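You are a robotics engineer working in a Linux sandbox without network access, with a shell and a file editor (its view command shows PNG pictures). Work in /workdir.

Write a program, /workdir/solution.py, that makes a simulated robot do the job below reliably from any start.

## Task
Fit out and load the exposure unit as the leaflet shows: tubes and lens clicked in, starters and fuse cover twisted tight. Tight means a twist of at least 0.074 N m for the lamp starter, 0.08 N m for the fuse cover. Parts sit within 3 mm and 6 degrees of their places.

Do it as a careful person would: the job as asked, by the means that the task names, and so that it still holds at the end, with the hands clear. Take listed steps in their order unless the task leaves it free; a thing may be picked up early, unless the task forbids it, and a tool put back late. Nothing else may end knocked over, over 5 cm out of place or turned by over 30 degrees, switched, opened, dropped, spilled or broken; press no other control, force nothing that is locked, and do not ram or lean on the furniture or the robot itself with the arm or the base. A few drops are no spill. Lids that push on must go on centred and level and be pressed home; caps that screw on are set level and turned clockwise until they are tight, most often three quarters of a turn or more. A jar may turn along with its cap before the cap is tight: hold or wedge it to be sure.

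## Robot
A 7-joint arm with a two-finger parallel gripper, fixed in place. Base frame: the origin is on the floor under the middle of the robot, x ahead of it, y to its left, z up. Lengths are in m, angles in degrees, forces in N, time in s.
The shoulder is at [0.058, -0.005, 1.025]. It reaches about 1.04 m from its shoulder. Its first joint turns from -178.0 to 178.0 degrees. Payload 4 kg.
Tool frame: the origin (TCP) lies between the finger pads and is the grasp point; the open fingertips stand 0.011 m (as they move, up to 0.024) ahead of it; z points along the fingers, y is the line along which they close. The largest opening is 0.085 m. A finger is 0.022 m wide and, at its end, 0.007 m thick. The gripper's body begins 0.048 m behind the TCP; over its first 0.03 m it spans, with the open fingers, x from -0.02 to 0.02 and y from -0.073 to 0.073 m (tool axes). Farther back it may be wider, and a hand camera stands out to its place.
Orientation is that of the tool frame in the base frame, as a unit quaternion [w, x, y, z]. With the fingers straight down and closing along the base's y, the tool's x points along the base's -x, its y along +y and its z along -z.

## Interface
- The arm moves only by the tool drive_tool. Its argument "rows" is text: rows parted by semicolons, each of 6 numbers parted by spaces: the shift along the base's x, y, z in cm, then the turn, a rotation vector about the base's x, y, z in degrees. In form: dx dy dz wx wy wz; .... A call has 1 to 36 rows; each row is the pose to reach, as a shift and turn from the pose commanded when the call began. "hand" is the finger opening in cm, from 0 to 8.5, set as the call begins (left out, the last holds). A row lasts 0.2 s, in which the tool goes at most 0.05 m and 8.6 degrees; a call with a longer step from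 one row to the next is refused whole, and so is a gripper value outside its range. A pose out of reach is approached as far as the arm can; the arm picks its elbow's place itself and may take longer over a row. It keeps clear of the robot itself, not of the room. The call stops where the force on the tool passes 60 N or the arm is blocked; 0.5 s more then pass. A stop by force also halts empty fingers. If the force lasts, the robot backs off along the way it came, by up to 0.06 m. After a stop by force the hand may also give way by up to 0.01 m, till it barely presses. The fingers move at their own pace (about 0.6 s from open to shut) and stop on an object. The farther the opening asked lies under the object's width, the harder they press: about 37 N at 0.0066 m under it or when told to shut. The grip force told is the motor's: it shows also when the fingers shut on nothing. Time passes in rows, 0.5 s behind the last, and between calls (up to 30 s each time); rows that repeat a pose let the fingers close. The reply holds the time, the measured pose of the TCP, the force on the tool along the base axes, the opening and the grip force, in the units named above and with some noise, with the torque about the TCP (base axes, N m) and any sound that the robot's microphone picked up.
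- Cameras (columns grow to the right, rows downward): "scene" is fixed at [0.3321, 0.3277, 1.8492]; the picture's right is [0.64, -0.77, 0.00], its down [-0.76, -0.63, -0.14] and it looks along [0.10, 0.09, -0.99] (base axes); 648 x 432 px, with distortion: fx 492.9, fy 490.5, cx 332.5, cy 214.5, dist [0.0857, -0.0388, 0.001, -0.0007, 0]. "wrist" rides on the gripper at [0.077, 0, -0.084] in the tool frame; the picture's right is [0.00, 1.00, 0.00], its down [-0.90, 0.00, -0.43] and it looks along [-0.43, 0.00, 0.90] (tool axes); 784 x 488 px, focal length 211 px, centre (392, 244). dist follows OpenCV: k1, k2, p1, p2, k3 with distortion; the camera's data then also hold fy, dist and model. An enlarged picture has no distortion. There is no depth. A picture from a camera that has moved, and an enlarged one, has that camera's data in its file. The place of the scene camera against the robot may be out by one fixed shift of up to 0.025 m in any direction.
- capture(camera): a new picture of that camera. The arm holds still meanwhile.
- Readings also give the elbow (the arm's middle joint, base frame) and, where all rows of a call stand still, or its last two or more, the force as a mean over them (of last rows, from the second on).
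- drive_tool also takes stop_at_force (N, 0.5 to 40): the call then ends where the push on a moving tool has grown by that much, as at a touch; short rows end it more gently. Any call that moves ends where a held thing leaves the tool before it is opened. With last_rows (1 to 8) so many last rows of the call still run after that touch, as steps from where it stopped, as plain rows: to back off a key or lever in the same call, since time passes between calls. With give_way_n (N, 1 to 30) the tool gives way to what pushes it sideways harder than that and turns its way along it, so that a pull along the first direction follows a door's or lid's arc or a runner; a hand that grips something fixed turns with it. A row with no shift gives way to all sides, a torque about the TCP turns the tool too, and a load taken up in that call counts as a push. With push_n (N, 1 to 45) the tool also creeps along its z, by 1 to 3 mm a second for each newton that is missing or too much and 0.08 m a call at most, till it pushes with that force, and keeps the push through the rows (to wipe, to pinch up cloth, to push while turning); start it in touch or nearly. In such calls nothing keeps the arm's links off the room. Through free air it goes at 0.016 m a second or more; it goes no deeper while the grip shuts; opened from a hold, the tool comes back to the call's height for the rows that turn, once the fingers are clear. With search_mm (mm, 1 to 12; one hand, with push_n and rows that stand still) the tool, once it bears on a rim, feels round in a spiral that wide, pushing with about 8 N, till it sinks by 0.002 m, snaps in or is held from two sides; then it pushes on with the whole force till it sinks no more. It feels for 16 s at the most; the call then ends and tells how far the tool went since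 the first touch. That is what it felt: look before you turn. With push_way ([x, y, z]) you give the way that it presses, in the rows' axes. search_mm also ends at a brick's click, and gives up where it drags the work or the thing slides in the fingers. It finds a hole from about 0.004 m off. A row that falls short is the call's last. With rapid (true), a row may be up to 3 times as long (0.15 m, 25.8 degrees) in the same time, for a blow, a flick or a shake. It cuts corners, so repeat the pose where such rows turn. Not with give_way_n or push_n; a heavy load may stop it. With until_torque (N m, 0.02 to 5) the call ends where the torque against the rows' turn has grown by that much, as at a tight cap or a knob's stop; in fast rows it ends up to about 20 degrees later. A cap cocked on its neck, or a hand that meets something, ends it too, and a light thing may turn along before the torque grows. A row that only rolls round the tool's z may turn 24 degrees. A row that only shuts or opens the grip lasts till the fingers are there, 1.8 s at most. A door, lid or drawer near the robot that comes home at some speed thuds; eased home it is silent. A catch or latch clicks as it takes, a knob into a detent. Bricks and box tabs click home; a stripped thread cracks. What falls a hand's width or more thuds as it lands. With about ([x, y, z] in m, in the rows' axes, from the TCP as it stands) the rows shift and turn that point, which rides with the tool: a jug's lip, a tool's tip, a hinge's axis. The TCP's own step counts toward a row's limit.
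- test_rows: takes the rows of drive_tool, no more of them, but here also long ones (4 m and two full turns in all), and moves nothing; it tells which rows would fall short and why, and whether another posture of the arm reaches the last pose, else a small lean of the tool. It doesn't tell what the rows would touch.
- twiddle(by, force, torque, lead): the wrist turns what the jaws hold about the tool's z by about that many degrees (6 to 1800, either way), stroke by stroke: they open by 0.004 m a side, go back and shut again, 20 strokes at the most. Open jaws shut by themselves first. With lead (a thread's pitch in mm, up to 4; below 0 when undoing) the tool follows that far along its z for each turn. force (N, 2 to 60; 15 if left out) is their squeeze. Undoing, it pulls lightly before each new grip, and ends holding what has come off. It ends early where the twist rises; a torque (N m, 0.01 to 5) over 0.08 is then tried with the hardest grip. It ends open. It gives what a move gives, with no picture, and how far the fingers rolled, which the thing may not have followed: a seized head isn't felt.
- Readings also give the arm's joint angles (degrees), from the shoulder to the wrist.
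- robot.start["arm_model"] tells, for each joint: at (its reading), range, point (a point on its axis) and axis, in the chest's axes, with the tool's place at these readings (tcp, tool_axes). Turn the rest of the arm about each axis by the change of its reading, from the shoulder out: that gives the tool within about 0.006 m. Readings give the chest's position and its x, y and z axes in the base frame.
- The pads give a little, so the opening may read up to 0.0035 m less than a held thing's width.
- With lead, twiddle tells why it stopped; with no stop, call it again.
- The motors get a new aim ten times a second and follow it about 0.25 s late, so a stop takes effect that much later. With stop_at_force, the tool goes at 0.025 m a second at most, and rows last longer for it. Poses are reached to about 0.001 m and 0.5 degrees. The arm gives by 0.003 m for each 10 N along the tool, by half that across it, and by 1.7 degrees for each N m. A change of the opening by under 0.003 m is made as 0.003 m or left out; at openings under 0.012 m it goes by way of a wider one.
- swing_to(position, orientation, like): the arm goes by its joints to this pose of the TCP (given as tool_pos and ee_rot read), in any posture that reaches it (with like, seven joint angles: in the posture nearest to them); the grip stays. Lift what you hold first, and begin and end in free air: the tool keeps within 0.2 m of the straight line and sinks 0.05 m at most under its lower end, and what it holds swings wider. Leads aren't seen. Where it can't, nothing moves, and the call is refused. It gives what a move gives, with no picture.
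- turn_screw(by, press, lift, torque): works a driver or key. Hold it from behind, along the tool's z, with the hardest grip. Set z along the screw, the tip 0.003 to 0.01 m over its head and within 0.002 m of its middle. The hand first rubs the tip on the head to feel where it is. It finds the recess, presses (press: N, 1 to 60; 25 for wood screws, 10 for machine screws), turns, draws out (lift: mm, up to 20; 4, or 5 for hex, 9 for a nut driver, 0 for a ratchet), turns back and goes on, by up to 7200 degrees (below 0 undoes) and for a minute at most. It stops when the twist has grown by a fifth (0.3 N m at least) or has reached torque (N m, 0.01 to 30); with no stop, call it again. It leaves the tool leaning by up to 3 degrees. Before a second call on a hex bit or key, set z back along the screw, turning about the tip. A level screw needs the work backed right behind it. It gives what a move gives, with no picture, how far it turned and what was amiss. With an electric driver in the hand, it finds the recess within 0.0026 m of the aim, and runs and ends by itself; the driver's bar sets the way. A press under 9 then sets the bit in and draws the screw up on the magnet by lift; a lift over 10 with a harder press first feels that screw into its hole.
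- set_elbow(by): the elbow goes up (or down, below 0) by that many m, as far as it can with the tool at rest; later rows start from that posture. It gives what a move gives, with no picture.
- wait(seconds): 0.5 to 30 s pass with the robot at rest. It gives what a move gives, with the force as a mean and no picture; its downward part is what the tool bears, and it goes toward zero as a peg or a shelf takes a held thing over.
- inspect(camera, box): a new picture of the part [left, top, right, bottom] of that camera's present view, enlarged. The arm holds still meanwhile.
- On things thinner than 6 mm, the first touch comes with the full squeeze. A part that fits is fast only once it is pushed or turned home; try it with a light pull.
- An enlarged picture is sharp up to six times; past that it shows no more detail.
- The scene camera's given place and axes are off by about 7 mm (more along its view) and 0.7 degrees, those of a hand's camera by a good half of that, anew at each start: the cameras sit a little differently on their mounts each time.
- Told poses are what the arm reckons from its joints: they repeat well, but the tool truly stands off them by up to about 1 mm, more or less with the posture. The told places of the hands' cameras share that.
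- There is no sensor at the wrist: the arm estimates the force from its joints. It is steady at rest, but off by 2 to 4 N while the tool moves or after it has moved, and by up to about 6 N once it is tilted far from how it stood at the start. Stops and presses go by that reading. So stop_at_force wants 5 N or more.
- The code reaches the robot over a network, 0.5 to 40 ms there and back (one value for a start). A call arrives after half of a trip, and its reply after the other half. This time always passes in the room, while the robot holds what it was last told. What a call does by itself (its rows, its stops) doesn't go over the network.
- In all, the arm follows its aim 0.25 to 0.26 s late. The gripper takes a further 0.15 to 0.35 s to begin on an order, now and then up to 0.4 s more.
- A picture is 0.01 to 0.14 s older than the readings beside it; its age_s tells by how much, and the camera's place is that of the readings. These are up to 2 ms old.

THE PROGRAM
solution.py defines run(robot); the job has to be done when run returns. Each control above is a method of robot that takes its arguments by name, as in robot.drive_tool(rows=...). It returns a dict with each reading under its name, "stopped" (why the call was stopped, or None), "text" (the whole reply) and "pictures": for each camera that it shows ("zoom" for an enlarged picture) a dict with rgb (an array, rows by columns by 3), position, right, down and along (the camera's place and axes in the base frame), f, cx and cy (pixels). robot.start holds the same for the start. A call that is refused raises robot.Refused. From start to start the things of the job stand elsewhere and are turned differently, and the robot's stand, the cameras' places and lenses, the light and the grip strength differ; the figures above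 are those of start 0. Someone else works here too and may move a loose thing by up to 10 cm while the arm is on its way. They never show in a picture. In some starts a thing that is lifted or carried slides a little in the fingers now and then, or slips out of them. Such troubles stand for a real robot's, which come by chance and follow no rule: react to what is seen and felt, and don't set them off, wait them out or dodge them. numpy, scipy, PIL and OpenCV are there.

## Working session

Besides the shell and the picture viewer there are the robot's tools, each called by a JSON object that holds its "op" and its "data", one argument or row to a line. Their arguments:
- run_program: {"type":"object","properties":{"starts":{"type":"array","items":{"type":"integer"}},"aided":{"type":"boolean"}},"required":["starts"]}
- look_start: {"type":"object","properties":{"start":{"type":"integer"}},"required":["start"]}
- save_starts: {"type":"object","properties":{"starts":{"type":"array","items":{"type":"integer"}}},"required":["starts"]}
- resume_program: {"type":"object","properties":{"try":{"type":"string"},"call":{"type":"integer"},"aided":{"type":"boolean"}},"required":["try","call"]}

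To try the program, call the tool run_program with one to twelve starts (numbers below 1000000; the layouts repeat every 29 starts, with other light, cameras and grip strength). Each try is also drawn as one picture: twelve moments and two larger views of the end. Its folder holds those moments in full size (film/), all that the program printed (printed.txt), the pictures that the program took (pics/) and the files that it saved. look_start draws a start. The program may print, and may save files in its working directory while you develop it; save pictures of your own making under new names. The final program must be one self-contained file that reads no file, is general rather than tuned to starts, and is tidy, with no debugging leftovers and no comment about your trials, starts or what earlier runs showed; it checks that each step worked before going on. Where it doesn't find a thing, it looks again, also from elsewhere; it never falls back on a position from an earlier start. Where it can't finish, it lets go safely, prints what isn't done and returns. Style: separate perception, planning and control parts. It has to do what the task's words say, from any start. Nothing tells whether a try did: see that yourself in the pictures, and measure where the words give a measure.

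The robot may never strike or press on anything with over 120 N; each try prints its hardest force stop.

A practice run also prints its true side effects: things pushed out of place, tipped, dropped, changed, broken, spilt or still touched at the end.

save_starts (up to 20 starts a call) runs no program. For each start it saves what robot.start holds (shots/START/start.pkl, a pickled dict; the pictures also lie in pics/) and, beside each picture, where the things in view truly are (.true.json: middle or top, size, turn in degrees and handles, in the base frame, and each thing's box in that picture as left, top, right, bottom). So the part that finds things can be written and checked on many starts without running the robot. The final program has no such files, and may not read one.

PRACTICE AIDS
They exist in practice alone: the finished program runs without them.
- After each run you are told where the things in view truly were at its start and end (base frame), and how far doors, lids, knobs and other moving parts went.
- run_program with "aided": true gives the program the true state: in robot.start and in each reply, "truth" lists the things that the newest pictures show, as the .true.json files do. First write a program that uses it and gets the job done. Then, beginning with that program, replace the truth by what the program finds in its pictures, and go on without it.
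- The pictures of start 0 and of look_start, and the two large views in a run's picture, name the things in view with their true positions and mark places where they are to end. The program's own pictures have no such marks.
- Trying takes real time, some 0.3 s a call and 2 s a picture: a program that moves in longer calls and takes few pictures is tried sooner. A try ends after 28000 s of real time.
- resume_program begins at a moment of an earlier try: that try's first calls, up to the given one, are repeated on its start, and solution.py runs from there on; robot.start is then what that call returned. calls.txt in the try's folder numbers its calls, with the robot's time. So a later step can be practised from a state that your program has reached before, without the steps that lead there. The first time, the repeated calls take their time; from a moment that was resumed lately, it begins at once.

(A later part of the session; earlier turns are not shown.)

```bash
cd /workdir; cat src/e_control.py
```

```text
# =====================================================================================
# Control
# =====================================================================================

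WORK_AREA = ((-560, 660), (-250, 135))
SURVEYS = [(290, False), (215, False), (250, True), (340, True)]
TOUCH, GRIPPED_PUSH, HARDEST_PUSH = 6, 18, 45


class Failure(Exception):
    """A step could not be done."""


class Setback(Failure):
    """Something did not go as planned; the step can be tried again."""


class Arm:
    """The robot's arm and hand, in mm. aim is the pose last commanded, tool the pose last measured."""

    def __init__(self, robot):
        self.robot, self.clicked = robot, False
        self.read(robot.start)

    def read(self, reply):
        self.tool = shift(np.array(reply['tool_pos']) * 1000)
        self.tool[:3, :3] = Rotation.from_quat(np.roll(reply['ee_rot'], -1)).as_matrix()
        self.aim, self.joints, self.opening = self.tool, np.array(reply['joint angles']), reply['gripper_width'] * 1000
        self.force, self.torque = np.array(reply['wrist_force']), np.array(reply['wrist_torque'])
        self.stopped = reply['stopped']
        for sound in re.findall('snap|click|pop', str(reply.get('heard') or '')):
            self.clicked = sound != 'pop'
        LOG(self, reply) #DBG

    def follow(self, poses, opening=None, **options):
        """Drives through the poses. Tells whether it came to their end."""
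        if opening is not None:
            options['hand'] = float(np.clip(opening / 10, 0, 8.5))
        for first in range(0, len(poses), 36):
            batch = poses[first:first + 36]
            steps = [step_between(self.aim, pose) * np.repeat([0.1, 1], 3) for pose in batch]
            rows = '; '.join(' '.join(f'{value:.3f}' for value in step) for step in steps)
            reply = self.robot.drive_tool(rows=rows, **options)
            self.read(reply)
            if self.stopped or 'out of reach' in reply['text']:
                return False
            self.aim = batch[-1]
        return True

    def slide(self, goal, pace=10, **options):
        return self.follow(straight(self.aim, goal, pace, 0.8 * min(pace, 10)), **options)

    def set_hand(self, opening):
        self.follow([self.aim], opening)

    def miss(self, goal):
        step = step_between(self.tool, goal)
        return max(length(step[:3]), length(step[3:]) * 1.5)

    def settle_at(self, goal):
        """Takes out what is left of the way to a pose in free air."""
        for _ in range(2):
            if 1.5 < self.miss(goal) < 25:
                self.aim = self.tool
                self.slide(goal)
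        return self.miss(goal) < 3

    def push(self, forces):
        """Presses down with one force after another until something clicks, then lifts off."""
        for force in forces:
            if self.clicked or not self.follow([self.aim] * 8, push_n=force, push_way=[0, 0, -1]):
                break
        NOTE('pressed', self.clicked, self.force) #DBG
        self.slide(shift(Z * (25 + max(self.force[2], 0))) @ self.aim)
        self.aim = self.tool

    def swing(self, joints):
        goal = tool_at(joints)
        self.read(self.robot.swing_to(position=(place(goal) / 1000).tolist(), like=joints.tolist(),
                                      orientation=np.roll(Rotation.from_matrix(goal[:3, :3]).as_quat(), 1).tolist()))

    def raise_elbow(self):
        self.read(self.robot.set_elbow(by=0.3))

    def feel(self, goal, force=TOUCH, pace=3):
        """Goes slowly toward a pose until something holds the tool up. Returns how far it still is."""
        way, start = normed(place(goal) - place(self.tool)), self.force
        for _ in range(5):
            before = self.tool
            if self.slide(goal, pace, stop_at_force=force) or (place(self.tool) - place(before)) @ way < 1.5:
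                break
            if (place(goal) - place(self.tool)) @ way < 1 or length(self.force - start) > 2 * force:
                break
        return (place(goal) - place(self.tool)) @ way


class Carrier:
    """Takes the hand, and what it holds, about the bench."""

    def __init__(self, robot):
        self.robot, self.arm, self.world = robot, Arm(robot), None
        self.held = self.grip = None

    def cloud(self, opening=None):
        """Points on the hand and on what it holds."""
        clouds = [hand_cloud(width) for width in {self.arm.opening, opening or self.arm.opening}]
        if self.held:
            clouds += [solid.shell(9) for solid in moved(self.held.kind.shape.solids, inverse(self.grip))]
        return np.vstack(clouds)

    def travel(self, goal, opening=None):
        arm = self.arm
        for again in (False, True):
            is_far = length((place(goal) - place(arm.tool))[:2]) > 50
            obstacles = self.world.obstacles(self.held) + [self.world.canopy] * bool(is_far)
            poses = route(arm.aim, arm.joints[6], goal, self.cloud(opening), obstacles, 28 if self.held else 42)
            arm.follow(poses, opening)
            stopped = arm.stopped
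            self.check_grip()
            if stopped:
                raise Setback(f'the arm was stopped on its way ({stopped})')
            is_wrist_flipped = arm.joints[5] < 0
            if (again or not is_wrist_flipped) and arm.settle_at(goal):
                return
            if not again:
                self.reset_posture()
        raise Setback('the arm does not get there')

    def rise(self):
        """Lifts the hand high over the bench."""
        self.arm.slide(eased(shift(Z * max(self.world.bench[2, 3] + 290 - self.arm.aim[2, 3], 0)) @ self.arm.aim), 25)

    def reset_posture(self):
        """Lifts the hand and goes by the joints into the posture that the planner reckons with."""
        arm = self.arm
        arm.slide(shift(25 * Z) @ arm.aim @ spin(Z * (arm.joints[6] - np.clip(arm.joints[6], -145, 145))))
        self.rise()
        for joints in way_to_plain_posture(arm.joints):
            with contextlib.suppress(self.robot.Refused):
                arm.swing(joints)
        NOTE('posture reset', arm.joints) #DBG

    def check_grip(self):
        if self.held:
            self.held.pose = self.arm.tool @ inverse(self.grip)
            if self.arm.opening < GRIPS[self.held.kind].width - 4.5:
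                self.world.forget(self.held)
                self.held = None
                raise Setback('the part has slipped out of the fingers')


class Scout(Carrier):
    """Takes the wrist camera about and keeps what is known of the world up to date."""

    def __init__(self, robot):
        super().__init__(robot)
        self.wide = View.of(robot.start['pictures']['wrist'])
        self.rig = inverse(self.arm.tool) @ self.wide.camera
        self.mount, self.tint = np.eye(4), np.zeros(3)

    def photograph(self, points):
        """An enlarged wrist picture that takes in the points."""
        self.wide.camera = self.arm.tool @ self.rig @ self.mount
        full = np.array(self.wide.rgb.shape[1::-1])
        pixels = np.clip(self.wide.project(points), 0, full)
        size = full * np.clip((np.ptp(pixels, axis=0) / full).max(), 1 / 6, 0.99)
        corner = np.clip((pixels.min(0) + pixels.max(0) - size) / 2, 0, full - size - 0.01)
        reply = self.robot.inspect(camera='wrist', box=[*corner.tolist(), *(corner + size).tolist()])
        hand = moved(finger_solids(self.arm.opening) + HAND_BODY[:2], self.arm.tool)
        SHOT(self, reply) #DBG
        return View.of(reply['pictures']['zoom'], self.mount, [solid.grown(1) for solid in hand], self.tint)

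    def look(self, target, eye, points, facing=None):
        """Takes the camera to about an eye point and photographs the points round a target. Returns a list of views."""
        obstacles = self.world.obstacles() + [self.world.canopy]
        tool = viewpoint(target, eye, self.rig @ self.mount, self.arm.tool, obstacles, self.cloud(85), facing)
        if tool is None:
            return []
        self.travel(tool, 85)
        if abs(self.arm.joints[2]) > 35:
            self.arm.raise_elbow()
        return [self.photograph(points)]

    def find_bench(self):
        """Finds the unit roughly in the scene picture, then makes sure of it with the wrist camera."""
        picture = self.robot.start['pictures']['scene']
        self.arm.raise_elbow()
        for turn in (40, -80, 120):
            bench = rough_bench([View.of(picture)], Z * (SHOULDER[2] - 275), 1000, np.arange(0, 360, 4), 10)
            self.world = World(bench)
            middle, corners = apply(bench, [50, -40, 20]), apply(bench, grid([-330, 430], [-220, 130], [0]))
            views = [view for x in (-60, 160) for view in self.look(middle, apply(bench, [x, -160, 400]), corners)]
            self.world.bench, fit = sight_bench(bench, views) if views else (bench, 0)
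            NOTE('bench', self.world.bench, fit) #DBG
            if fit > 0.38:
                return
            self.arm.slide(shift(30 * Z) @ spin(Z * turn, SHOULDER) @ self.arm.aim, 40)
            picture = self.robot.capture(camera='scene')['pictures']['scene']
        raise Setback('the exposure unit was not found')

    def calibrate(self):
        """Looks at the unit from all round, for its exact pose, the camera's mount and the light's colour."""
        bench, views = self.world.bench, []
        target, corners = apply(bench, [55, 0, PANEL]), apply(bench, grid([-120, 222], [-120, 120], [0, PANEL]))
        outward = heading(target - SHOULDER)
        for side, slope, roll in ((0, 12, -110), (-60, 32, -100), (0, 40, 0), (0, 12, 0), (60, 32, 100), (0, 12, 110)):
            eye = target + 270 * (spin(Z * (outward + side)) @ spin(Y * -slope))[:3, 2]
            views += self.look(target, eye, corners, outward + roll)
        if len(views) < 4:
            raise Setback('the unit cannot be looked at from all round')
        self.world.bench, mount, fit = calibration(bench, views)
        for view in views:
            view.camera = view.camera @ mount
        self.mount, self.tint = self.mount @ mount, tint_of(views, self.world.bench)
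        if fit < 0.52:
            raise Setback('the pictures of the unit do not agree')
        NOTE('calibrated', self.world.bench, step_between(np.eye(4), mount), [support(UNIT, self.world.bench, [view])[0] for view in views]) #DBG

    def check_unit(self):
        """Looks at the unit past the empty hand, and follows it if it has been moved. Returns the views."""
        world = self.world
        middle = apply(world.bench, [50, 0, PANEL])
        corners = apply(world.bench, grid([-170, 270], [-170, 170], [PANEL]))
        views = [view for x in (-10, 110) for view in self.look(middle, apply(world.bench, [x, -90, 310]), corners)]
        fits = [track_unit(world.bench, views, world.parts())]
        if views and support(UNIT, fits[0], views, world.parts())[0] < 0.4:
            found = sight_bench(world.bench, views)[0]
            fits.append(track_unit(shift(Z * (world.bench[2, 3] - found[2, 3])) @ found, views, world.parts()))
        old = world.bench #DBG
        world.shift_bench(max(fits, key=lambda fit: support(UNIT, fit, views, world.parts())[0]))
        NOTE('unit checked', step_between(old, world.bench)[[0, 1, 5]], support(UNIT, world.bench, views, world.parts())[0], len(fits)) #DBG
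        return views

    def check_stack(self):
        """Looks over what lies on the unit. A part that is out of place counts as loose again, as does all on it."""
        world, views, is_sound = self.world, self.check_unit(), True
        if not views:
            raise Setback('the unit cannot be looked at')
        for thing in world.stack():
            blockers = world.blockers(thing)
            thing.pose = refine(thing.kind.shape, thing.pose, views, (2, 2, 0.05, 0.02, 0.02, 1), 3.5, blockers)
            is_there = support(thing.kind.shape, thing.pose, views, blockers)[0] > 0.4
            NOTE('stack', Thing(thing.kind, thing.pose, support(thing.kind.shape, thing.pose, views, blockers)[0]), thing.seat.miss(world.bench, thing.pose)) #DBG
            if not (is_sound and is_there and thing.seat.miss(world.bench, thing.pose) < 1):
                thing.seat, is_sound = None, False

    def scan(self, region, height):
        """Pictures that cover a region of the bench."""
        bench, views = self.world.bench, []
        half = np.array([0.56, 0.5]) * height
        xs, ys = (spaced(min(low + h, (low + high) / 2), max(high - h, (low + high) / 2), 2 * h + 10)
                  for (low, high), h in zip(region, half * [0.7, 0.65]))
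        xs = xs[::-1] if apply(inverse(bench), place(self.arm.tool))[0] > xs.mean() else xs
        for y in ys:
            for x in xs:
                corners = apply(bench, grid(x + half[0] * np.r_[-1, 1], y + half[1] * np.r_[-1, 1], [0, 30]))
                target, eye = apply(bench, [[x, y, 0], [x, y - 40, height]])
                views += self.look(target, eye, corners, heading(bench[:3, 1]))
            xs = xs[::-1]
        return views

    def survey(self, region, height, anywhere):
        """Looks over a region and renews what is known of the loose parts in it."""
        world, views = self.world, self.scan(region, height)
        for thing in world.loose():
            near = best_views(views, place(thing.pose), world.blockers(thing))
            if near and inside(region, world.local(place(thing.pose))):
                thing.pose, thing.score = pin_down(thing.kind, world.bench, thing.pose, near, world.blockers(thing))
                if thing.score < SURE:
                    world.forget(thing)
        for kind in KINDS:
            if world.missing(kind):
                world.things += detect(kind, world.missing(kind), world.bench, views, world.fixtures,
                                       world.things + world.phantoms(kind), region, anywhere)
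        NOTE('survey', self) #DBG

    def survey_round(self, point):
        region = [(max(at - 170, low), min(at + 170, high))
                  for at, (low, high) in zip(self.world.local(point), WORK_AREA)]
        self.survey(region, 290, True)

    def take_stock(self):
        """Looks over the whole bench, and again from other heights while parts are missing."""
        for height, anywhere in SURVEYS[:3]:
            if any(map(self.world.missing, KINDS)):
                self.survey(WORK_AREA, height, anywhere)

    def search(self, kind):
        """Looks for a part where one was last seen, then everywhere, from one height after another."""
        world = self.world
        for point in [place(thing.pose) for thing in world.forgotten if thing.kind is kind][-1:]:
            self.survey_round(point)
        for height, anywhere in SURVEYS:
            if not world.loose(kind):
                self.survey(WORK_AREA, height, anywhere)

    def close_views(self, kind, centre):
        """Pictures from three sides of a place where such a part may be."""
        distance, outward, views = 175 + kind.shape.radius, heading(centre - SHOULDER), []
        for side in (0, 120, -120):
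            eye = centre + distance * (spin(Z * (outward + side)) @ spin(Y * -24))[:3, 2]
            views += self.look(centre, eye, ball(centre, kind.shape.radius + 25), outward)
        return views

    def examine(self, thing):
        """Looks closely at a thing and corrects its pose."""
        world, kind, centre = self.world, thing.kind, place(thing.pose)
        views, size = self.close_views(kind, centre), kind.shape.radius + 25
        region = [(at - size, at + size) for at in world.local(centre)[:2]]
        found = detect(kind, 1, world.bench, views, world.fixtures, world.others(thing), region, True)
        found.append(Thing(kind, *pin_down(kind, world.bench, thing.pose, views, world.blockers(thing))))
        best = max(found, key=lambda each: each.score)
        NOTE('examined', thing, found, presence(best, views, world.blockers(thing))) #DBG
        if presence(best, views, world.blockers(thing)) < LIKELY + 0.05:
            world.forget(thing, doubted=True)
            raise Setback(f'the {kind.name} is not where it was seen')
        thing.pose, thing.score = best.pose, best.score

    def look_into(self, seat):
        """Looks whether a part that went astray has come to rest in its seat."""
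        world, kind, pose = self.world, seat.kind, shift(Z * seat.stroke / 2) @ self.world.bench @ seat.pose
        views = self.close_views(kind, place(pose))
        thing = Thing(kind, *pin_down(kind, world.bench, pose, views, world.blockers()))
        NOTE('looked into', thing, presence(thing, views, world.blockers()), seat.holds(world.bench, thing.pose)) #DBG
        if seat.holds(world.bench, thing.pose) and presence(thing, views, world.blockers()) > LIKELY + 0.05:
            world.things.append(thing)
```

```bash
cd /workdir; cat src/f_handling.py; cat dev/L; cat dev/v.py
```

```text
class Fitter(Scout):
    """Picks up the parts and fits them."""

    def __init__(self, robot):
        super().__init__(robot)
        self.last_pick = self.taken_from = None

    def pick(self, move):
        arm, thing, width = self.arm, move.thing, GRIPS[move.thing.kind].width
        tool = self.last_pick = move.start @ move.grip
        self.travel(tool @ shift(-STAND_OFF * Z), widest_opening(tool, width, self.world.obstacles(thing)))
        view = self.photograph(outline_of(thing.kind, thing.pose, 12))
        pose, score = follow_up(thing.kind, thing.pose, view, self.world.blockers(thing))
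        NOTE('stand-off', step_between(thing.pose, pose), score) #DBG
        if score < LIKELY:
            raise Setback(f'the {thing.kind.name} has moved')
        tool, thing.pose = pose @ inverse(thing.pose) @ tool, pose
        arm.slide(tool @ shift(-(STAND_OFF - 8) * Z))
        if arm.feel(tool) > 2.5:
            raise Setback(f'something is in the way to the {thing.kind.name}')
        arm.set_hand(0)
        if abs(arm.opening - width) > 3.5:
            raise Setback(f'the fingers did not close on the {thing.kind.name}')
        self.held, self.taken_from = thing, thing.pose
        self.grip = move.grip @ shift(place(inverse(tool) @ arm.tool) * [1, 0, 1])
        self.check_grip()

    def line_up(self, move, is_near):
        """Measures how the part sits in the fingers and where it has to go. Returns the part's goal."""
        self.check_grip()
        world, thing = self.world, self.held
        points = [outline_of(thing.kind, pose, 14) for pose in (thing.pose, move.goal)]
        shows_unit = move.seat and not is_near and not move.seat.is_stacked
        if shows_unit:
            points.append(apply(world.bench, grid([-110, 210], [-110, 110], [PANEL])))
        elif move.seat and thing.kind is RING:
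            points.append(apply(world.bench, grid([-70, 70], [-70, 70], [PANEL + 34])))
        view = self.photograph(np.vstack(points))
        pose, score = in_hand(thing.kind, thing.pose, self.arm.tool, view, world.blockers(thing))
        NOTE('in hand', step_between(inverse(self.grip), inverse(self.arm.tool) @ pose), score, Thing(thing.kind, pose)) #DBG
        if score > LIKELY + 0.05:
            thing.pose, self.grip = pose, inverse(pose) @ self.arm.tool
        elif is_near and move.seat:
            raise Setback(f'the {thing.kind.name} sits askew in the fingers')
        if shows_unit:
            old = world.bench #DBG
            world.shift_bench(track_unit(world.bench, [view], world.parts()))
            NOTE('unit', step_between(old, world.bench)[[0, 1, 5]], support(UNIT, world.bench, [view], world.parts())[0]) #DBG
        target = seat_seen(move.seat, world, [view]) if move.seat else move.goal
        NOTE('seat', step_between(move.goal, target)[:3]) #DBG
        return nearest_likeness(thing.kind, target, thing.pose)

    def bring(self, move):
        """Carries the part to just over its goal. Returns the tool's pose for the part at the goal."""
        for _ in range(3):
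            depth, goal = move.seat.depth if move.seat else 0, move.goal
            for is_near in (False, True):
                self.travel(shift(Z * (depth + HOVER + (0 if is_near else 25))) @ goal @ self.grip)
                goal = self.line_up(move, is_near)
                planned = self.arm.tool @ inverse(move.grip)
                if length(step_between(planned, nearest_likeness(self.held.kind, self.held.pose, planned))) > 6:
                    break
            else:
                self.arm.slide(shift(Z * (depth + 4)) @ goal @ self.grip, 5)
                return goal @ self.grip
            move = Planner(self.world, self.held, self.grip).move_to(goal, move.seat)
            if move is None:
                break
        raise Setback(f'the {self.held.kind.name} has slid in the fingers')

    def insert(self, seat, tool):
        """Lowers the part into its seat, feeling round for it if it catches on the rim."""
        arm, tool = self.arm, shift(Z * seat.slack) @ tool
        beyond = 10 + seat.slack if seat.kind.square else 0 if seat.slack else 5
        left = arm.feel(shift(-Z * beyond) @ tool, pace=1.3 if seat.is_stacked else 3) - beyond
        NOTE('felt', left, step_between(tool, arm.tool)) #DBG
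        if left > seat.stroke + 3 and not (seat.kind.square or arm.clicked):
            arm.follow([arm.aim], push_n=8, push_way=[0, 0, -1], search_mm=3)
            tool = shift((place(arm.tool) - place(tool)) * [1, 1, 0]) @ tool
            left = arm.feel(shift(-Z * beyond) @ tool) - beyond
            NOTE('searched', left) #DBG
        self.check_grip()
        if left > (15 if seat.kind.square else seat.stroke + 3) and not arm.clicked:
            raise Setback(f'the {seat.kind.name} does not go in')

    def press_gripped(self, seat):
        """Presses ever harder, yielding sideways, until the part clicks or would slide in the fingers."""
        arm, start, unloaded = self.arm, self.arm.tool, self.arm.force
        for _ in range(10):
            if arm.clicked or arm.force[2] > GRIPPED_PUSH or start[2, 3] - arm.tool[2, 3] > seat.stroke + 2:
                break
            arm.slide(shift((arm.force - unloaded) * [0.3, 0.3, 0] - 2.5 * Z) @ arm.aim, 1.5)
        arm.slide(arm.tool, 5)

    def touch(self, thing, tool):
        """Sets the shut finger tips on top of a part."""
        self.travel(shift(Z * 20) @ tool, 0)
        if abs(self.arm.feel(shift(-4 * Z) @ tool) - 4) > 3.5:
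            raise Setback(f'the {thing.kind.name} is not under the fingers')

    def press_down(self, thing):
        """Presses a part that rests on its seat with the shut finger tips, until it clicks or can take no more."""
        tool = Planner(self.world, thing).pressing()
        if tool is None:
            raise Setback(f'there is no way to press the {thing.kind.name}')
        self.touch(thing, tool)
        self.arm.push([25, 32, 39, HARDEST_PUSH, HARDEST_PUSH])
        self.arm.set_hand(60)

    def tighten(self, seat):
        """Turns the part clockwise, stroke by stroke, until the fingers slip round it. Tells whether they do."""
        arm, width, turned = self.arm, GRIPS[seat.kind].width, 0
        obstacles, centre = self.world.obstacles(self.held), place(self.held.pose)
        for _ in range(20):
            wanted = max(seat.turn - turned, 0) + 60
            ahead, back = twist_range(arm.aim, centre, width, obstacles)
            if ahead < min(wanted, ahead + back - 20):
                back = min(back, wanted - ahead + 10)
                arm.set_hand(width + 8)
                arm.follow(twist(arm.aim, centre, -back, 0))
                ahead += back
            arm.set_hand(0)
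            self.check_grip()
            stroke, torques = min(ahead, wanted), []
            turned += stroke
            poses = twist(arm.aim, centre, stroke, seat.pitch * (turned < seat.turn + 90))
            for batch in [poses[:-3]] + [[pose] for pose in poses[-3:]] if turned > seat.turn else [poses]:
                if not arm.follow(batch):
                    return False
                torques.append(arm.torque[2])
            arm.set_hand(width + 8)
            NOTE('turned', turned, ahead, back, np.array(torques), np.mean(torques) - arm.torque[2]) #DBG
            if turned > seat.turn + 20 and np.mean(torques) - arm.torque[2] > seat.torque:
                return True
            if turned > seat.turn + 400:
                break
        return False

    def release(self):
        arm = self.arm
        width = GRIPS[self.held.kind].width if self.held else arm.opening
        if self.held:
            self.held.pose, self.held = arm.tool @ inverse(self.grip), None
        arm.set_hand(max(arm.opening, width + 9))
        arm.slide(eased(arm.aim @ shift(-STAND_OFF * Z)))

    def confirm(self, thing, seat):
        """Tells whether the part that was let go is seen in its seat; in doubt it takes a closer look."""
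        view = self.photograph(outline_of(thing.kind, thing.pose, 14))
        expected = nearest_likeness(thing.kind, self.world.bench @ seat.pose, thing.pose)
        pose, score = follow_up(thing.kind, expected, view, self.world.blockers(thing))
        NOTE('confirm', Thing(thing.kind, pose, score), seat.miss(self.world.bench, pose)) #DBG
        if score > SURE - 0.05 and seat.miss(self.world.bench, pose) < 0.8:
            thing.pose = pose
        else:
            self.examine(thing)
        return seat.miss(self.world.bench, thing.pose) < 1

    def choose(self, seat):
        """The part to take for a seat: one that is already there, else the handiest."""
        if not self.world.loose(seat.kind):
            self.search(seat.kind)
        things = self.world.loose(seat.kind)
        if not things:
            raise Failure(f'no {seat.kind.name} was found')
        nearest = min(things, key=lambda thing: seat.miss(self.world.bench, thing.pose))
        move = cheapest(Planner(self.world, thing).toward(seat) for thing in things)
        return move.thing if move and seat.miss(self.world.bench, nearest.pose) > 8 else nearest

    def stage(self, move):
        """Sets a part down on a free spot."""
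        self.pick(move)
        self.arm.feel(shift(-3 * Z) @ self.bring(move))
        self.release()

    def roll(self, thing, tool, stroke):
        """Rolls a lying part along under the finger tips."""
        arm = self.arm
        self.touch(thing, tool)
        arm.slide(shift(stroke - 1.5 * Z) @ arm.aim, 1.5)
        arm.slide(shift(Z * 25) @ arm.aim, 3)
        thing.pose = shift(stroke / 2) @ thing.pose

    def make_room(self, thing, seat):
        """Rolls a part out of a nook, or takes away the neighbour that hems it in."""
        planner = Planner(self.world, thing)
        other = planner.hindrance(seat)
        if other:
            self.examine(other)
            move = Planner(self.world, other).aside(90)
            NOTE('clearing', move) #DBG
            if move:
                return self.stage(move)
        roll = planner.way_out(seat)
        rolling = roll is not None and planner.rolling(roll)
        NOTE('rolling', roll, rolling and rolling[1]) #DBG
        if not rolling:
            raise Setback(f'there is no way to take the {thing.kind.name}')
        self.roll(thing, *rolling)

    def fit(self, move):
        """Puts a part into its seat and makes it fast. One that twice bears the hardest press in silence is home."""
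        arm, thing, seat = self.arm, move.thing, move.seat
        arm.clicked = False
        if seat.torque and seat.holds(self.world.bench, thing.pose):
            move.start = nearest_likeness(thing.kind, thing.pose, move.goal)
            self.pick(move)
        else:
            self.pick(move)
            self.insert(seat, self.bring(move))
        if seat.clicks:
            self.press_gripped(seat)
        is_fast = self.tighten(seat) if seat.torque else True
        self.release()
        if seat.clicks and not arm.clicked:
            self.examine(thing)
            if seat.holds(self.world.bench, thing.pose):
                self.press_down(thing)
                thing.hard_presses += 1
            is_fast = arm.clicked or thing.hard_presses > 1
        if is_fast and self.confirm(thing, seat):
            thing.seat = seat

    def handle(self, thing, seat):
        """Makes one move with a part: into its seat or to where it can be gripped better."""
        load = self.world.load_on(thing)
        self.examine(load or thing)
        move = Planner(self.world, load).aside() if load else Planner(self.world, thing).toward(seat)
        NOTE(move) #DBG
        if move is None:
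            self.make_room(thing, seat)
        elif move.seat is None:
            self.stage(move)
        else:
            self.fit(move)

    def let_go(self):
        """Puts down what the hand holds, on a free spot or back where it was if it can, and gets clear."""
        arm = self.arm
        if self.held:
            arm.feel(shift(30 * Z) @ arm.aim, 10)
            planner = Planner(self.world, self.held, self.grip)
            moves = [planner.aside(), planner.move_to(self.taken_from)]
            move = next(filter(None, moves[::-1] if self.held.kind.square else moves), None)
            if move:
                self.travel(shift(Z * 30) @ move.goal @ self.grip)
            arm.feel(shift(-Z * (45 if move else 250)) @ arm.aim)
        if self.held or arm.tool[2, 3] < self.world.bench[2, 3] + 130:
            self.release()

    def recover(self, seat):
        """Empties the hand and looks at the unit, at the place of the trouble and, if a part is lost, into the seat."""
        trouble = place(self.arm.tool)
        self.let_go()
        self.check_unit()
        self.survey_round(trouble)
        if self.world.missing(seat.kind):
            self.look_into(seat)

    def fill(self, seat):
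        """Tries until a part is fitted in the seat."""
        thing, trouble, troubled = None, Setback(f'the {seat.kind.name} does not stay in its place'), False
        for _ in range(14):
            try:
                self.last_pick = None
                if troubled:
                    self.recover(seat)
                troubled = False
                thing = thing if thing in self.world.things else self.choose(seat)
                self.handle(thing, seat)
                if thing.seat:
                    return
            except (Setback, self.robot.Refused) as setback:
                NOTE('SETBACK', setback) #DBG
                trouble, troubled = setback, True
                self.world.failed_picks += [self.last_pick] * (self.last_pick is not None)
        raise trouble

    def next_seat(self):
        """The first seat that is empty, or None."""
        if all(seat.is_stacked for seat in self.world.empty_seats()):
            self.check_stack()
        return next(iter(self.world.empty_seats()), None)

    def fill_all(self):
        for step in (self.find_bench, self.calibrate, self.take_stock):
            self.persist(step)
        for _ in range(len(SEATS) + 12):
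            seat = self.persist(self.next_seat)
            if seat is None:
                return
            NOTE('SEAT', seat.kind.name, SEATS.index(seat)) #DBG
            self.fill(seat)
        raise Failure('the stack on the unit keeps shifting')

    def persist(self, step):
        """Does a step, and up to twice more if it meets with a setback."""
        for _ in range(2):
            with contextlib.suppress(Setback, self.robot.Refused):
                return step()
        return step()

    def withdraw(self):
        """Empties the hand and lifts it clear of the work."""
        for _ in range(3):
            if self.held:
                with contextlib.suppress(Setback, self.robot.Refused):
                    self.let_go()
        if self.world:
            self.rise()


def run(robot):
    fitter = Fitter(robot)
    _S['w'] = fitter #DBG
    try:
        fitter.fill_all()
    except (Failure, robot.Refused) as trouble:
        empty = fitter.world.empty_seats() if fitter.world else SEATS
        print(f'Stopped: {trouble}. Not fitted:', ', '.join(seat.kind.name for seat in empty) or 'nothing')
    finally:
        fitter.withdraw()
#!/bin/bash
# L run from to : compact log between calls ; notes only with N=1
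f=$(ls -d /workdir/runs/$1 | tail -1)/log.txt
awk -v a=${2:-0} -v b=${3:-99999} -v n=${N:-0} '/^ +#[0-9]+/{c=substr($1,2)+0; if(n)next} c>=a&&c<=b{sub(/^ +#/,"#"); if(n)printf "#%d ",c; print}' $f | sed -E 's/ +/ /g; s/\[ /[/g; s/ \]/]/g; s/the force on the tool changed by as much as was asked/FORCE/; s/\* \[[0-9]+\]/*/' | cut -c1-${W:-230}
"""v.py run size cols pic[:kindword] ... : pictures with the believed poses drawn"""
from ds import *
V=shots(sys.argv[1]); size=int(sys.argv[2]); K={k.name:k for k in KINDS}; ims=[]
calls=[e['call'] for e in V.log]
for a in sys.argv[4:]:
    c,*w=a.split(':'); v=V[calls.index(int(c))]; e=v.e
    items=[(K[n].shape,T) for n,T,f,h in e['things'] if w and w[0] in n]+([(UNIT,e['bench'])] if w and w[0]=='unit' else [])
    ims.append(draw(v,items,size/784,0.8,label=a))
sheet(ims,int(sys.argv[3]))
```

```bash
cd /workdir; N=1 W=260 dev/L '031_start137' 560 768 | cut -c1-260 | head -90
```

```text
#561 * examined <pad [-2.8 -0.9 91.4] ax 0.0/0.1 s0.78 > <pad [-2.5 -0.5 91.1] ax 0.2/0.2 s0.91 > 0.92
#561 * move pressure pad cost 0.0 tilt 0->0 goal [-0. 0. 91.] seat grip [0. 0. 28.5] q7 -95->-95
#563 * stand-off [-0.14 -0.22 0.36 -0.04 0.1 0.01] 0.85
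#568 * in hand [-0. 0.05 -0.01 -0. -0. -0.07] 0.66 <pad [-0.2 -0. 152.7] ax 0.0/0.3 s1.00 >
#568 * seat [0. 0. 0.]
#570 * in hand [-0.11 -0.02 0.01 0. -0.01 -0.09] 0.57 <pad [-0.9 0.5 127.3] ax 0.1/0.0 s1.00 >
#570 * seat [0. 0. 0.]
#573 * felt 0.21 [0.21 0.89 0.19 -0.02 -0.02 0.03]
#576 * confirm <pad [0.3 0.2 91.6] ax 0.1/-0.1 s0.71 > 0.18
#580 * unit checked [0.03 -0.04 0.01] 0.69 1
#580 * stack <top [-0.9 -0.4 56.4] ax 0.1/0.0 s0.95 > 0.36
#580 * stack <screen [-3.4 -0.4 64.1] ax 0.4/-0.2 s0.94 > 1.63
#580 * stack <pad [-0.8 0. 91.6] ax 0.1/-0.1 s0.81 > 0.40
#580 * SEAT coated screen 12
#586 * examined <pad [-0.8 0. 91.6] ax 0.1/-0.1 s0.91 > <pad [-0.9 0.2 91.7] ax 0.3/-0.1 s0.88 > 0.91
#586 * move pressure pad cost 0.0 tilt 0->0 goal [368. -56. 37.] stage grip [0. 0. 28.5] q7 -96->-61
#588 * stand-off [-0.1 -0.3 0.03 0.19 0.27 -0.02] 0.80
#593 * in hand [0.1 0.12 1.24 -0.11 -3.81 -3.23] 0.57 <pad [367.7 -56.5 74.3] ax 4.0/3.1 s1.00 >
#593 * seat [0. 0. 0.]
#595 * in hand [1.18 -0.12 -3.12 0.03 -3.82 0.77] 0.59 <pad [368.6 -56.3 53.7] ax 3.7/-0.8 s1.00 >
#595 * seat [0. 0. 0.]
#597 * in hand [-0.01 -0. -0.01 0. -0. -0.24] 0.67 <pad [367.5 -56. 75.7] ax 0.2/-0.1 s1.00 >
#597 * seat [0. 0. 0.]
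#599 * in hand [-0.05 0.01 -0.01 0. -0.01 0.] 0.68 <pad [367.5 -56.7 50.5] ax 0.3/-0.1 s1.00 >
#599 * seat [0. 0. 0.]
#609 * examined <screen [-3.4 -0.4 64.1] ax 0.4/-0.2 s0.84 > <screen [-3.5 -0.4 63.8] ax 0.1/-0.1 s0.89 > 0.92
#609 * move coated screen cost 3.1 tilt 0->0 goal [0. -0. 64.] seat grip [0. 71. 26.9] q7 -12->-12
#611 * stand-off [-0.33 -0.08 -0.11 0.06 -0. -0.03] 0.82
#615 * SETBACK the part has slipped out of the fingers
#619 * unit checked [-0.18 0.4 0.04] 0.74 1
#627 * survey 
#627 <pad [368.5 -56.1 42.6] ax 0.2/-0.3 s0.88 >
#627 <weight [-297.6 -141.9 8.] ax [-0. -0. 1.] s0.96 >
#627 <weight [-407.6 -111.8 4.8] ax [-0.38 -0. 0.93] s0.92 >
#633 * looked into <screen [4.1 1.1 68.3] ax 1.2/0.9 s0.37 > 0.47 False
#641 * survey 
#641 <pad [368.5 -56.1 42.6] ax 0.2/-0.3 s0.88 >
#641 <weight [-297.6 -141.9 8.] ax [-0. -0. 1.] s0.96 >
#641 <weight [-407.6 -111.8 4.8] ax [-0.38 -0. 0.93] s0.92 >
#665 * survey 
#665 <pad [365.8 -56. 37.] ax 0.0/1.2 s0.74 >
#665 <weight [-297.5 -141.9 8.] ax [-0. -0. 1.] s0.95 >
#665 <weight [-408. -111.9 4.6] ax [-0.37 -0. 0.93] s0.91 >
#708 * survey 
#708 <pad [366.2 -56. 37.] ax 0.0/1.2 s0.82 >
#708 <weight [-297.5 -142. 8.] ax [-0. -0. 1.] s0.95 >
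#708 <weight [-407.9 -111.9 4.5] ax [-0.37 -0.01 0.93] s0.91 >
#744 * survey 
#744 <pad [365.6 -56.1 37.] ax 0.0/1.3 s0.73 >
#744 <weight [-297.4 -141.9 8.] ax [-0. -0. 1.] s0.94 >
#744 <weight [-407.9 -111.9 4.9] ax [-0.37 -0. 0.93] s0.91 >
#766 * survey 
#766 <pad [366. -55.9 37.] ax 0.0/1.2 s0.84 >
#766 <weight [-297.7 -141.9 8.] ax [-0. -0. 1.] s0.95 >
#766 <weight [-408.2 -111.8 4.7] ax [-0.38 -0.01 0.93] s0.89 >
```

View /workdir/runs/031_start137/film.png

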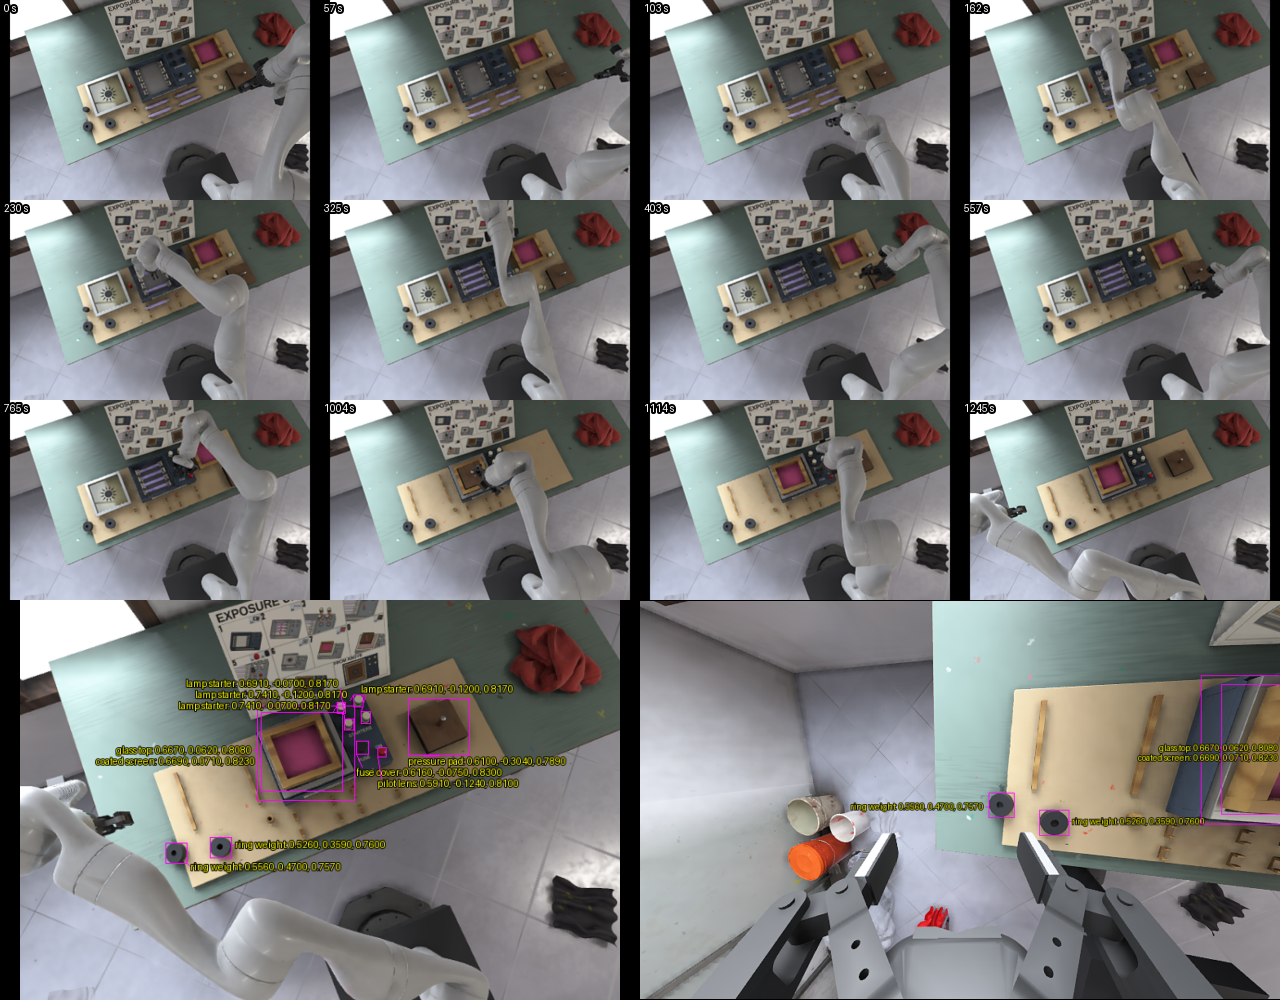

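```bash
cd /workdir; W=220 dev/L '031_start137' 515 560 | grep -v "^#[0-9]* t.*XXX" | cut -c1-220 | tail -75; echo; W=220 dev/L '031_start137' 609 617
```

```text
#515 t899 [-70.7 0.7 119.1] F [-0.1 -1.6 -2.9] T [0.31, 0.14, -0.09] w18.0 g40 [11 51 0 59 -1 70 -12]
#516 pic 149
* in hand [0.06 -0.09 0.02 0.01 -0.02 -0.09] 0.79 <screen [-0.2 -0.2 91.3] ax 0.6/-0.1 s1.00 >
* seat [0. 0. 0.]
#517 t900 [-70.8 1.2 109.5] F [-0.8 0.9 -2.3] T [-0.05, -0.17, 0.07] w18.0 g40 [11 52 0 59 -1 69 -12]
#518 t904 [-70.5 1.7 91.4] F [-2.3 -0.2 -0.3] T [-0.04, -0.4, -0.11] w18.0 g40 [12 53 0 60 -1 67 -12] stopped in row 18: FORCE; the commanded pose now lies on the row's line, as far along as the tool got
#519 t905 [-70.5 1.1 91.3] F [-0.4 0.2 0.3] T [-0.06, -0.03, 0.07] w18.0 g40 [12 53 0 61 -1 66 -12] stopped in row 4: FORCE; the commanded pose now lies on the row's line, as far along as the tool got
* felt -0.07 [0.41 -0.23 -0.08 0.07 -0. -0.09]
#520 t906 [-70.5 1.1 91.3] F [-0.3 -0.8 0.5] T [0.11, -0.03, 0.0] w27.2 g0 [12 53 0 61 -1 66 -12]
#521 t908 [-70. 1.3 136.4] F [0.7 -0.2 -1.1] T [0.04, 0.05, -0.23] w27.2 g0 [11 50 0 58 -1 72 -12]
#522 pic 150
* confirm <screen [-0.3 -0.1 64.1] ax 0.4/-0.2 s0.80 > 0.32
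#523 t911 [20.7 -143.8 211.2] F [-0.1 0.6 -2.6] T [-0.03, -0.15, -0.08] w85.2 g0 [0 18 -6 102 4 48 15]
#524 pic 151
#525 t914 [145.8 -104. 200.] F [0.4 0.1 -1.4] T [0.02, -0.11, -0.15] w85.2 g0 [-38 24 -23 105 -17 36 77]
#526 pic 152
* unit checked [-0.03 0.26 -0.02] 0.74 1
* stack <top [-0.5 -0.4 56.4] ax 0.1/0.0 s0.97 > 0.24
* stack <screen [0.3 0.3 64.1] ax 0.4/-0.2 s0.91 > 0.31
* SEAT pressure pad 13
#527 t919 [338.7 -287.8 174.7] F [0. 0.7 -1.6] T [-0.05, -0.02, -0.06] w85.2 g0 [-29 14 14 119 -5 31 5]
#528 pic 153
#529 t921 [478.3 -246.2 206.7] F [-0.1 -0.6 -0.5] T [-0.04, -0.01, 0.02] w85.2 g0 [-53 44 0 58 -8 88 14]
#530 pic 154
#531 t924 [368.8 -156.1 215.9] F [0.6 -1.6 -0.7] T [0.29, 0.03, -0.1] w85.2 g0 [-19 49 11 52 13 96 -14]
#532 pic 155
* examined <pad [441.7 -166.6 37.] ax 0.0/0.6 s0.85 > <pad [431.8 -144.3 37.] ax 0.0/-0.7 s0.78 > <pad [442.1 -166. 36.3] ax 2.8/2.0 s0.10 > 0.83
* move pressure pad cost 0.0 tilt 0->0 goal [0. 0. 91.] seat grip [0. 0. 28.5] q7 -52->-95
#533 t928 [431.2 -144.5 110.7] F [-0.4 -0.1 -2.1] T [-0.09, -0.17, -0.13] w37.6 g0 [-32 47 13 70 -11 64 -44]
#534 pic 156
* stand-off [0.04 -0. 0.05 0.16 -0.06 0.07] 0.72
#535 t929 [431.8 -144.5 102.5] F [-0.2 1.2 -1.5] T [-0.18, -0.1, 0.04] w37.6 g0 [-33 48 13 70 -11 63 -44]
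#536 t932 [431.3 -144.1 65.3] F [1.4 -0.3 0.] T [0.04, 0.07, -0.06] w37.6 g0 [-33 50 13 72 -12 58 -44]
#537 t934 [431.3 -144.3 65.] F [0.5 -0.4 0.8] T [0.24, 0.29, 0.02] w11.6 g40 [-33 51 13 72 -12 58 -44]
#538 t939 [-1.1 -0. 181.3] F [-0.1 -1. -3.8] T [0.29, 0.11, -0.07] w11.6 g40 [11 46 13 58 -10 76 -90]
#539 pic 157
* in hand [0.7 0.24 2.23 -0. -0. 2.14] 0.48 <pad [-0. -0. 151.1] ax 0.5/-2.1 s1.00 >
* seat [0. 0. 0.]
#540 t942 [-0.6 -0.5 156.3] F [1.2 0.5 -2.4] T [-0.24, 0.16, -0.18] w11.6 g39 [11 47 13 61 -10 73 -90]
#541 pic 158
* in hand [1.03 -0.03 3. 0.19 -7.64 2.85] 0.56 <pad [0.8 -0.2 125.3] ax 7.9/-2.8 s1.00 >
* seat [0. 0. 0.]
#542 t944 [-6.3 -0.1 183.5] F [0.3 -1.1 -2.4] T [0.19, -0.09, -0.15] w11.6 g40 [17 47 16 56 -4 78 -92]
#543 pic 159
* in hand [0.26 -0.43 2.17 0. -0.01 -0.13] 0.67 <pad [-0.3 0.6 150.9] ax 0.4/0.3 s1.00 >
* seat [0. 0. 0.]
#544 t946 [-6.8 -0.6 160.1] F [0.1 0.6 -2.5] T [0.04, -0.09, -0.07] w11.6 g39 [17 48 16 59 -4 74 -92]
#545 pic 160
* in hand [-0.17 -0.01 -0.02 -0. -0.02 -0.33] 0.66 <pad [-0.9 0.1 127.5] ax 0.4/0.6 s1.00 >
* seat [0. 0. 0.]
#546 t948 [-5.6 -0.5 150.3] F [-1.2 0.1 -2.8] T [0.02, -0.17, 0.01] w11.6 g39 [17 49 16 60 -4 73 -93]
#547 t953 [-6.6 -0.4 123.1] F [1.4 -0.4 -1.6] T [0.0, 0.15, -0.03] w11.6 g40 [17 50 16 62 -5 70 -93] stopped in row 24: FORCE; the commanded pose now lies on the row's line, as far along as the tool got
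#548 t955 [-5.7 -0.7 122.2] F [1.9 -0.1 -1.1] T [0.06, 0.09, -0.13] w11.6 g40 [17 50 16 62 -5 70 -93] stopped in row 7: FORCE; the commanded pose now lies on the row's line, as far along as the tool got
* felt -1.59 [-0.17 -0.31 -1.6 0.02 -0.18 0.12]
#549 t956 [-6.4 -0.6 121.9] F [1.3 -0.5 0.] T [0.04, 0.11, -0.15] w23.6 g0 [17 50 16 62 -5 70 -93]
#550 t958 [-12.1 -0.6 166.5] F [-0.7 -1.1 -2.1] T [0.08, -0.18, -0.25] w23.6 g0 [18 48 16 58 -4 76 -93]
#551 pic 161
* confirm <pad [-0.1 -0.4 91.4] ax 0.0/0.2 s0.67 > 0.20
#552 t961 [-63.5 -101.4 206.2] F [1.1 0.4 -1.5] T [0.11, 0.04, -0.16] w84.8 g0 [34 29 16 88 9 57 -91]
#553 pic 162
#554 t963 [20.1 -105. 236.5] F [-0.3 0.5 -2.5] T [0.05, -0.12, -0.21] w84.8 g0 [2 21 6 94 -18 55 -53]
#555 pic 163
* unit checked [0.18 -0.2 -0.04] 0.68 1
* stack <top [-0.7 -0.5 56.4] ax 0.1/0.1 s0.91 > 0.29
* stack <screen [-1.6 -0.6 64.1] ax 0.4/-0.1 s0.71 > 0.81
* stack <pad [-2.8 -0.9 91.4] ax 0.0/0.1 s0.82 > 1.41
* SEAT pressure pad 13
#556 t968 [15.6 -145.2 223.5] F [0. -0.1 -2.] T [0.04, -0.01, -0.09] w84.8 g0 [5 11 -3 114 8 31 -8]
#557 pic 164
#558 t970 [76.8 -45.4 247.9] F [0.8 1.3 -1.2] T [-0.38, 0.07, -0.07] w84.8 g0 [-12 38 -8 62 -7 81 13]
#559 pic 165
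#560 t972 [-60.7 -36.5 258.3] F [0.5 0.3 -0.6] T [-0.05, 0.07, -0.1] w84.8 g0 [25 47 4 46 19 96 -16]

#609 pic 183
* examined <screen [-3.4 -0.4 64.1] ax 0.4/-0.2 s0.84 > <screen [-3.5 -0.4 63.8] ax 0.1/-0.1 s0.89 > 0.92
* move coated screen cost 3.1 tilt 0->0 goal [0. -0. 64.] seat grip [0. 71. 26.9] q7 -12->-12
#610 t1054 [-75. -1.3 136.] F [-0.7 -1.1 0.3] T [0.02, -0.13, -0.12] w42.0 g0 [10 50 -7 58 6 72 -16]
#611 pic 184
* stand-off [-0.33 -0.08 -0.11 0.06 -0. -0.03] 0.82
#612 t1055 [-75. -1.8 127.2] F [0.1 0.9 -0.9] T [-0.26, -0.11, -0.16] w42.0 g0 [10 51 -7 59 6 71 -16]
#613 t1058 [-75. -1. 90.4] F [-0.2 -0.8 0.2] T [0.23, 0.1, 0.14] w42.0 g0 [10 53 -7 61 6 66 -16]
#614 t1060 [-74.6 -1. 90.5] F [0.4 -2.6 -0.4] T [0.24, 0.05, 0.13] w18.0 g40 [10 53 -7 61 6 66 -16]
#615 t1061 [-71.3 -1.1 143.9] F [0.5 -1.5 -1.5] T [0.22, 0.02, -0.02] w0.0 g31 [10 50 -7 58 5 73 -16] stopped in row 7: the held thing left the tool; the commanded pose is now the measured one
* SETBACK the part has slipped out of the fingers
#616 t1064 [20.9 -143.8 211.2] F [0.3 0.3 -2.3] T [0.04, 0.05, -0.3] w85.2 g0 [-5 19 -14 102 8 48 11]
#617 pic 185
```

```bash
cd /workdir; N=1 W=230 dev/L '031_start141' 495 700 | grep -v "<weight\|<top\|<screen\|<pad\|<cover" | cut -c1-230 | head -120
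```

```text
#500 * examined <lens [188.1 -79.6 59.2] ax [0. 0. 1.] s0.96 > <lens [188.2 -79.7 58.8] ax [-0.02 -0.01 1.] s0.83 > <lens [188.2 -79.7 58.8] ax [-0.02 -0.01 1.] s0.84 > 1.00
#500 * move pilot lens cost 1.8 tilt 1->0 goal [185. -75. 58.] seat grip [0. 0. 17.8] q7 53->42
#502 * stand-off [0.35 0.34 -0.06 -0. 0.41 -0.05] 0.97
#508 * in hand [-1.8 -0.06 4.77 0.04 -27.12 0.14] 0.71 <lens [186.8 -77. 101.4] ax [-0.22 0.4 0.89] s1.00 >
#508 * unit [-28.5 -23.28 -3.21] 0.31
#508 * seat [-39.04 -27.28 0.]
#515 * posture reset [29.8 9.8 -1. 85.2 0.1 84.7 0.2]
#516 * SETBACK the part has slipped out of the fingers
#522 * unit checked [10.6 -3.07 -7.16] 0.53 1
#530 * survey 
#530 <lens [180.9 -77.3 66.7] ax [0.54 -0.72 0.43] s0.70 >
#536 * examined <lens [180.9 -77.3 66.7] ax [0.54 -0.72 0.43] s0.70 > <lens [179.1 -76.1 70.5] ax [-0.62 0.37 0.69] s0.46 > <lens [182.4 -77.6 67.7] ax [0.27 -0.79 0.55] s0.40 > 0.62
#536 * move pilot lens cost 2.3 tilt 38->7 goal [185. -75. 58.] seat grip [2.7 0. 19.1] q7 36->23
#538 * stand-off [0.87 -3.7 0.03 0.01 -0.04 0.46] 0.60
#542 * SETBACK the part has slipped out of the fingers
#548 * unit checked [-3.6 1.77 -0.97] 0.55 1
#556 * survey 
#556 <lens [186.6 -74.2 67.2] ax [0.52 -0.74 0.43] s0.68 >
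#562 * examined <lens [186.6 -74.2 67.2] ax [0.52 -0.74 0.43] s0.68 > <lens [186.5 -75.4 69.4] ax [-0.03 -0.8 0.6] s0.48 > <lens [188.4 -75.6 68.5] ax [0.31 -0.86 0.4] s0.45 > 0.57
#562 * move pilot lens cost 3.5 tilt 7->45 goal [185. -75. 58.] seat grip [13.6 0. 16.9] q7 0->-40
#564 * stand-off [-0.68 0.27 -0. 0. -0. -0.05] 0.38
#564 * SETBACK the pilot lens has moved
#568 * unit checked [0.5 -0.08 0.01] 0.59 1
#576 * survey 
#576 <lens [186.7 -74.5 66.6] ax [0.48 -0.77 0.41] s0.67 >
#582 * examined <lens [186.7 -74.5 66.6] ax [0.48 -0.77 0.41] s0.67 > <lens [187.6 -75.1 67.7] ax [0.27 -0.78 0.57] s0.41 > 0.52
#582 * move pilot lens cost 3.6 tilt 26->31 goal [185. -75. 58.] seat grip [9.9 0. 18.5] q7 72->-54
#584 * stand-off [-0.99 2.43 -0.01 0.03 -0.03 -0.1] 0.47
#587 * SETBACK the fingers did not close on the pilot lens
#593 * unit checked [-0.45 0.09 0.08] 0.61 1
#601 * survey 
#601 <lens [186.5 -74.5 66.8] ax [0.53 -0.75 0.39] s0.69 >
#607 * examined <lens [186.5 -74.5 66.8] ax [0.53 -0.75 0.39] s0.69 > <lens [187.8 -75.3 68.7] ax [0.26 -0.75 0.61] s0.46 > 0.52
#607 * move pilot lens cost 3.6 tilt 7->60 goal [185. -75. 58.] seat grip [16.7 0. 13.7] q7 17->-34
#609 * stand-off [0.4 2.34 -0.01 0.01 0.02 0.28] 0.40
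#609 * SETBACK the pilot lens has moved
#614 * unit checked [0.38 0.14 -0.07] 0.57 1
#622 * survey 
#622 <lens [185.1 -73.3 69.9] ax [-0.46 0.33 0.83] s0.67 >
#628 * examined <lens [185.1 -73.3 69.9] ax [-0.46 0.33 0.83] s0.67 > <lens [184.5 -74.1 70.7] ax [-0.64 0.34 0.69] s0.46 > 0.62
#628 * move pilot lens cost 2.8 tilt 24->23 goal [185. -75. 58.] seat grip [7.8 0. 18.7] q7 60->107
#630 * stand-off [0.86 0.25 -0.04 0. -0. 0.] 0.53
#636 * in hand [-5.29 -0.42 7.24 0.06 -0.12 0.92] 0.80 <lens [186.9 -77. 97.1] ax [0. 0.01 1.] s1.00 >
#636 * unit [2.31 -0.34 -1.77] 0.28
#636 * seat [-3.75 -1.5 0.]
#638 * in hand [0.33 0.01 0.23 -0. 0.02 -0.05] 0.83 <lens [184.3 -75.7 106.2] ax [-0. 0. 1.] s1.00 >
#638 * unit [23.23 22.04 -8.86] 0.29
#638 * seat [-7.05 19.32 -0.]
#639 * SETBACK the part has slipped out of the fingers
#646 * unit checked [-27.47 -15.46 7.39] 0.46 1
#654 * survey 
#654 <lens [188.5 -72.5 66.3] ax [-0.5 -0.76 0.41] s0.66 >
#660 * examined <lens [188.5 -72.5 66.3] ax [-0.5 -0.76 0.41] s0.66 > <lens [188. -73. 63.8] ax [-0.48 -0.85 0.2] s0.31 > 0.37
#660 * SETBACK the pilot lens is not where it was seen
#664 * unit checked [-0.01 -1.88 0.84] 0.64 1
#672 * survey 
#672 <lens [186.1 -72.4 61.3] ax [0.04 -0.99 0.14] s0.63 >
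#678 * examined <lens [186.1 -72.4 61.3] ax [0.04 -0.99 0.14] s0.63 > <lens [186.6 -72.2 60.9] ax [0.01 -0.99 -0.1] s0.31 > 0.40
#678 * SETBACK the pilot lens is not where it was seen
#682 * unit checked [0.19 -0.08 -0.03] 0.62 1
#690 * survey 
#696 * looked into <lens [186. -73.6 71.] ax [-0. 0.06 1.] s0.97 > 0.99 False
```

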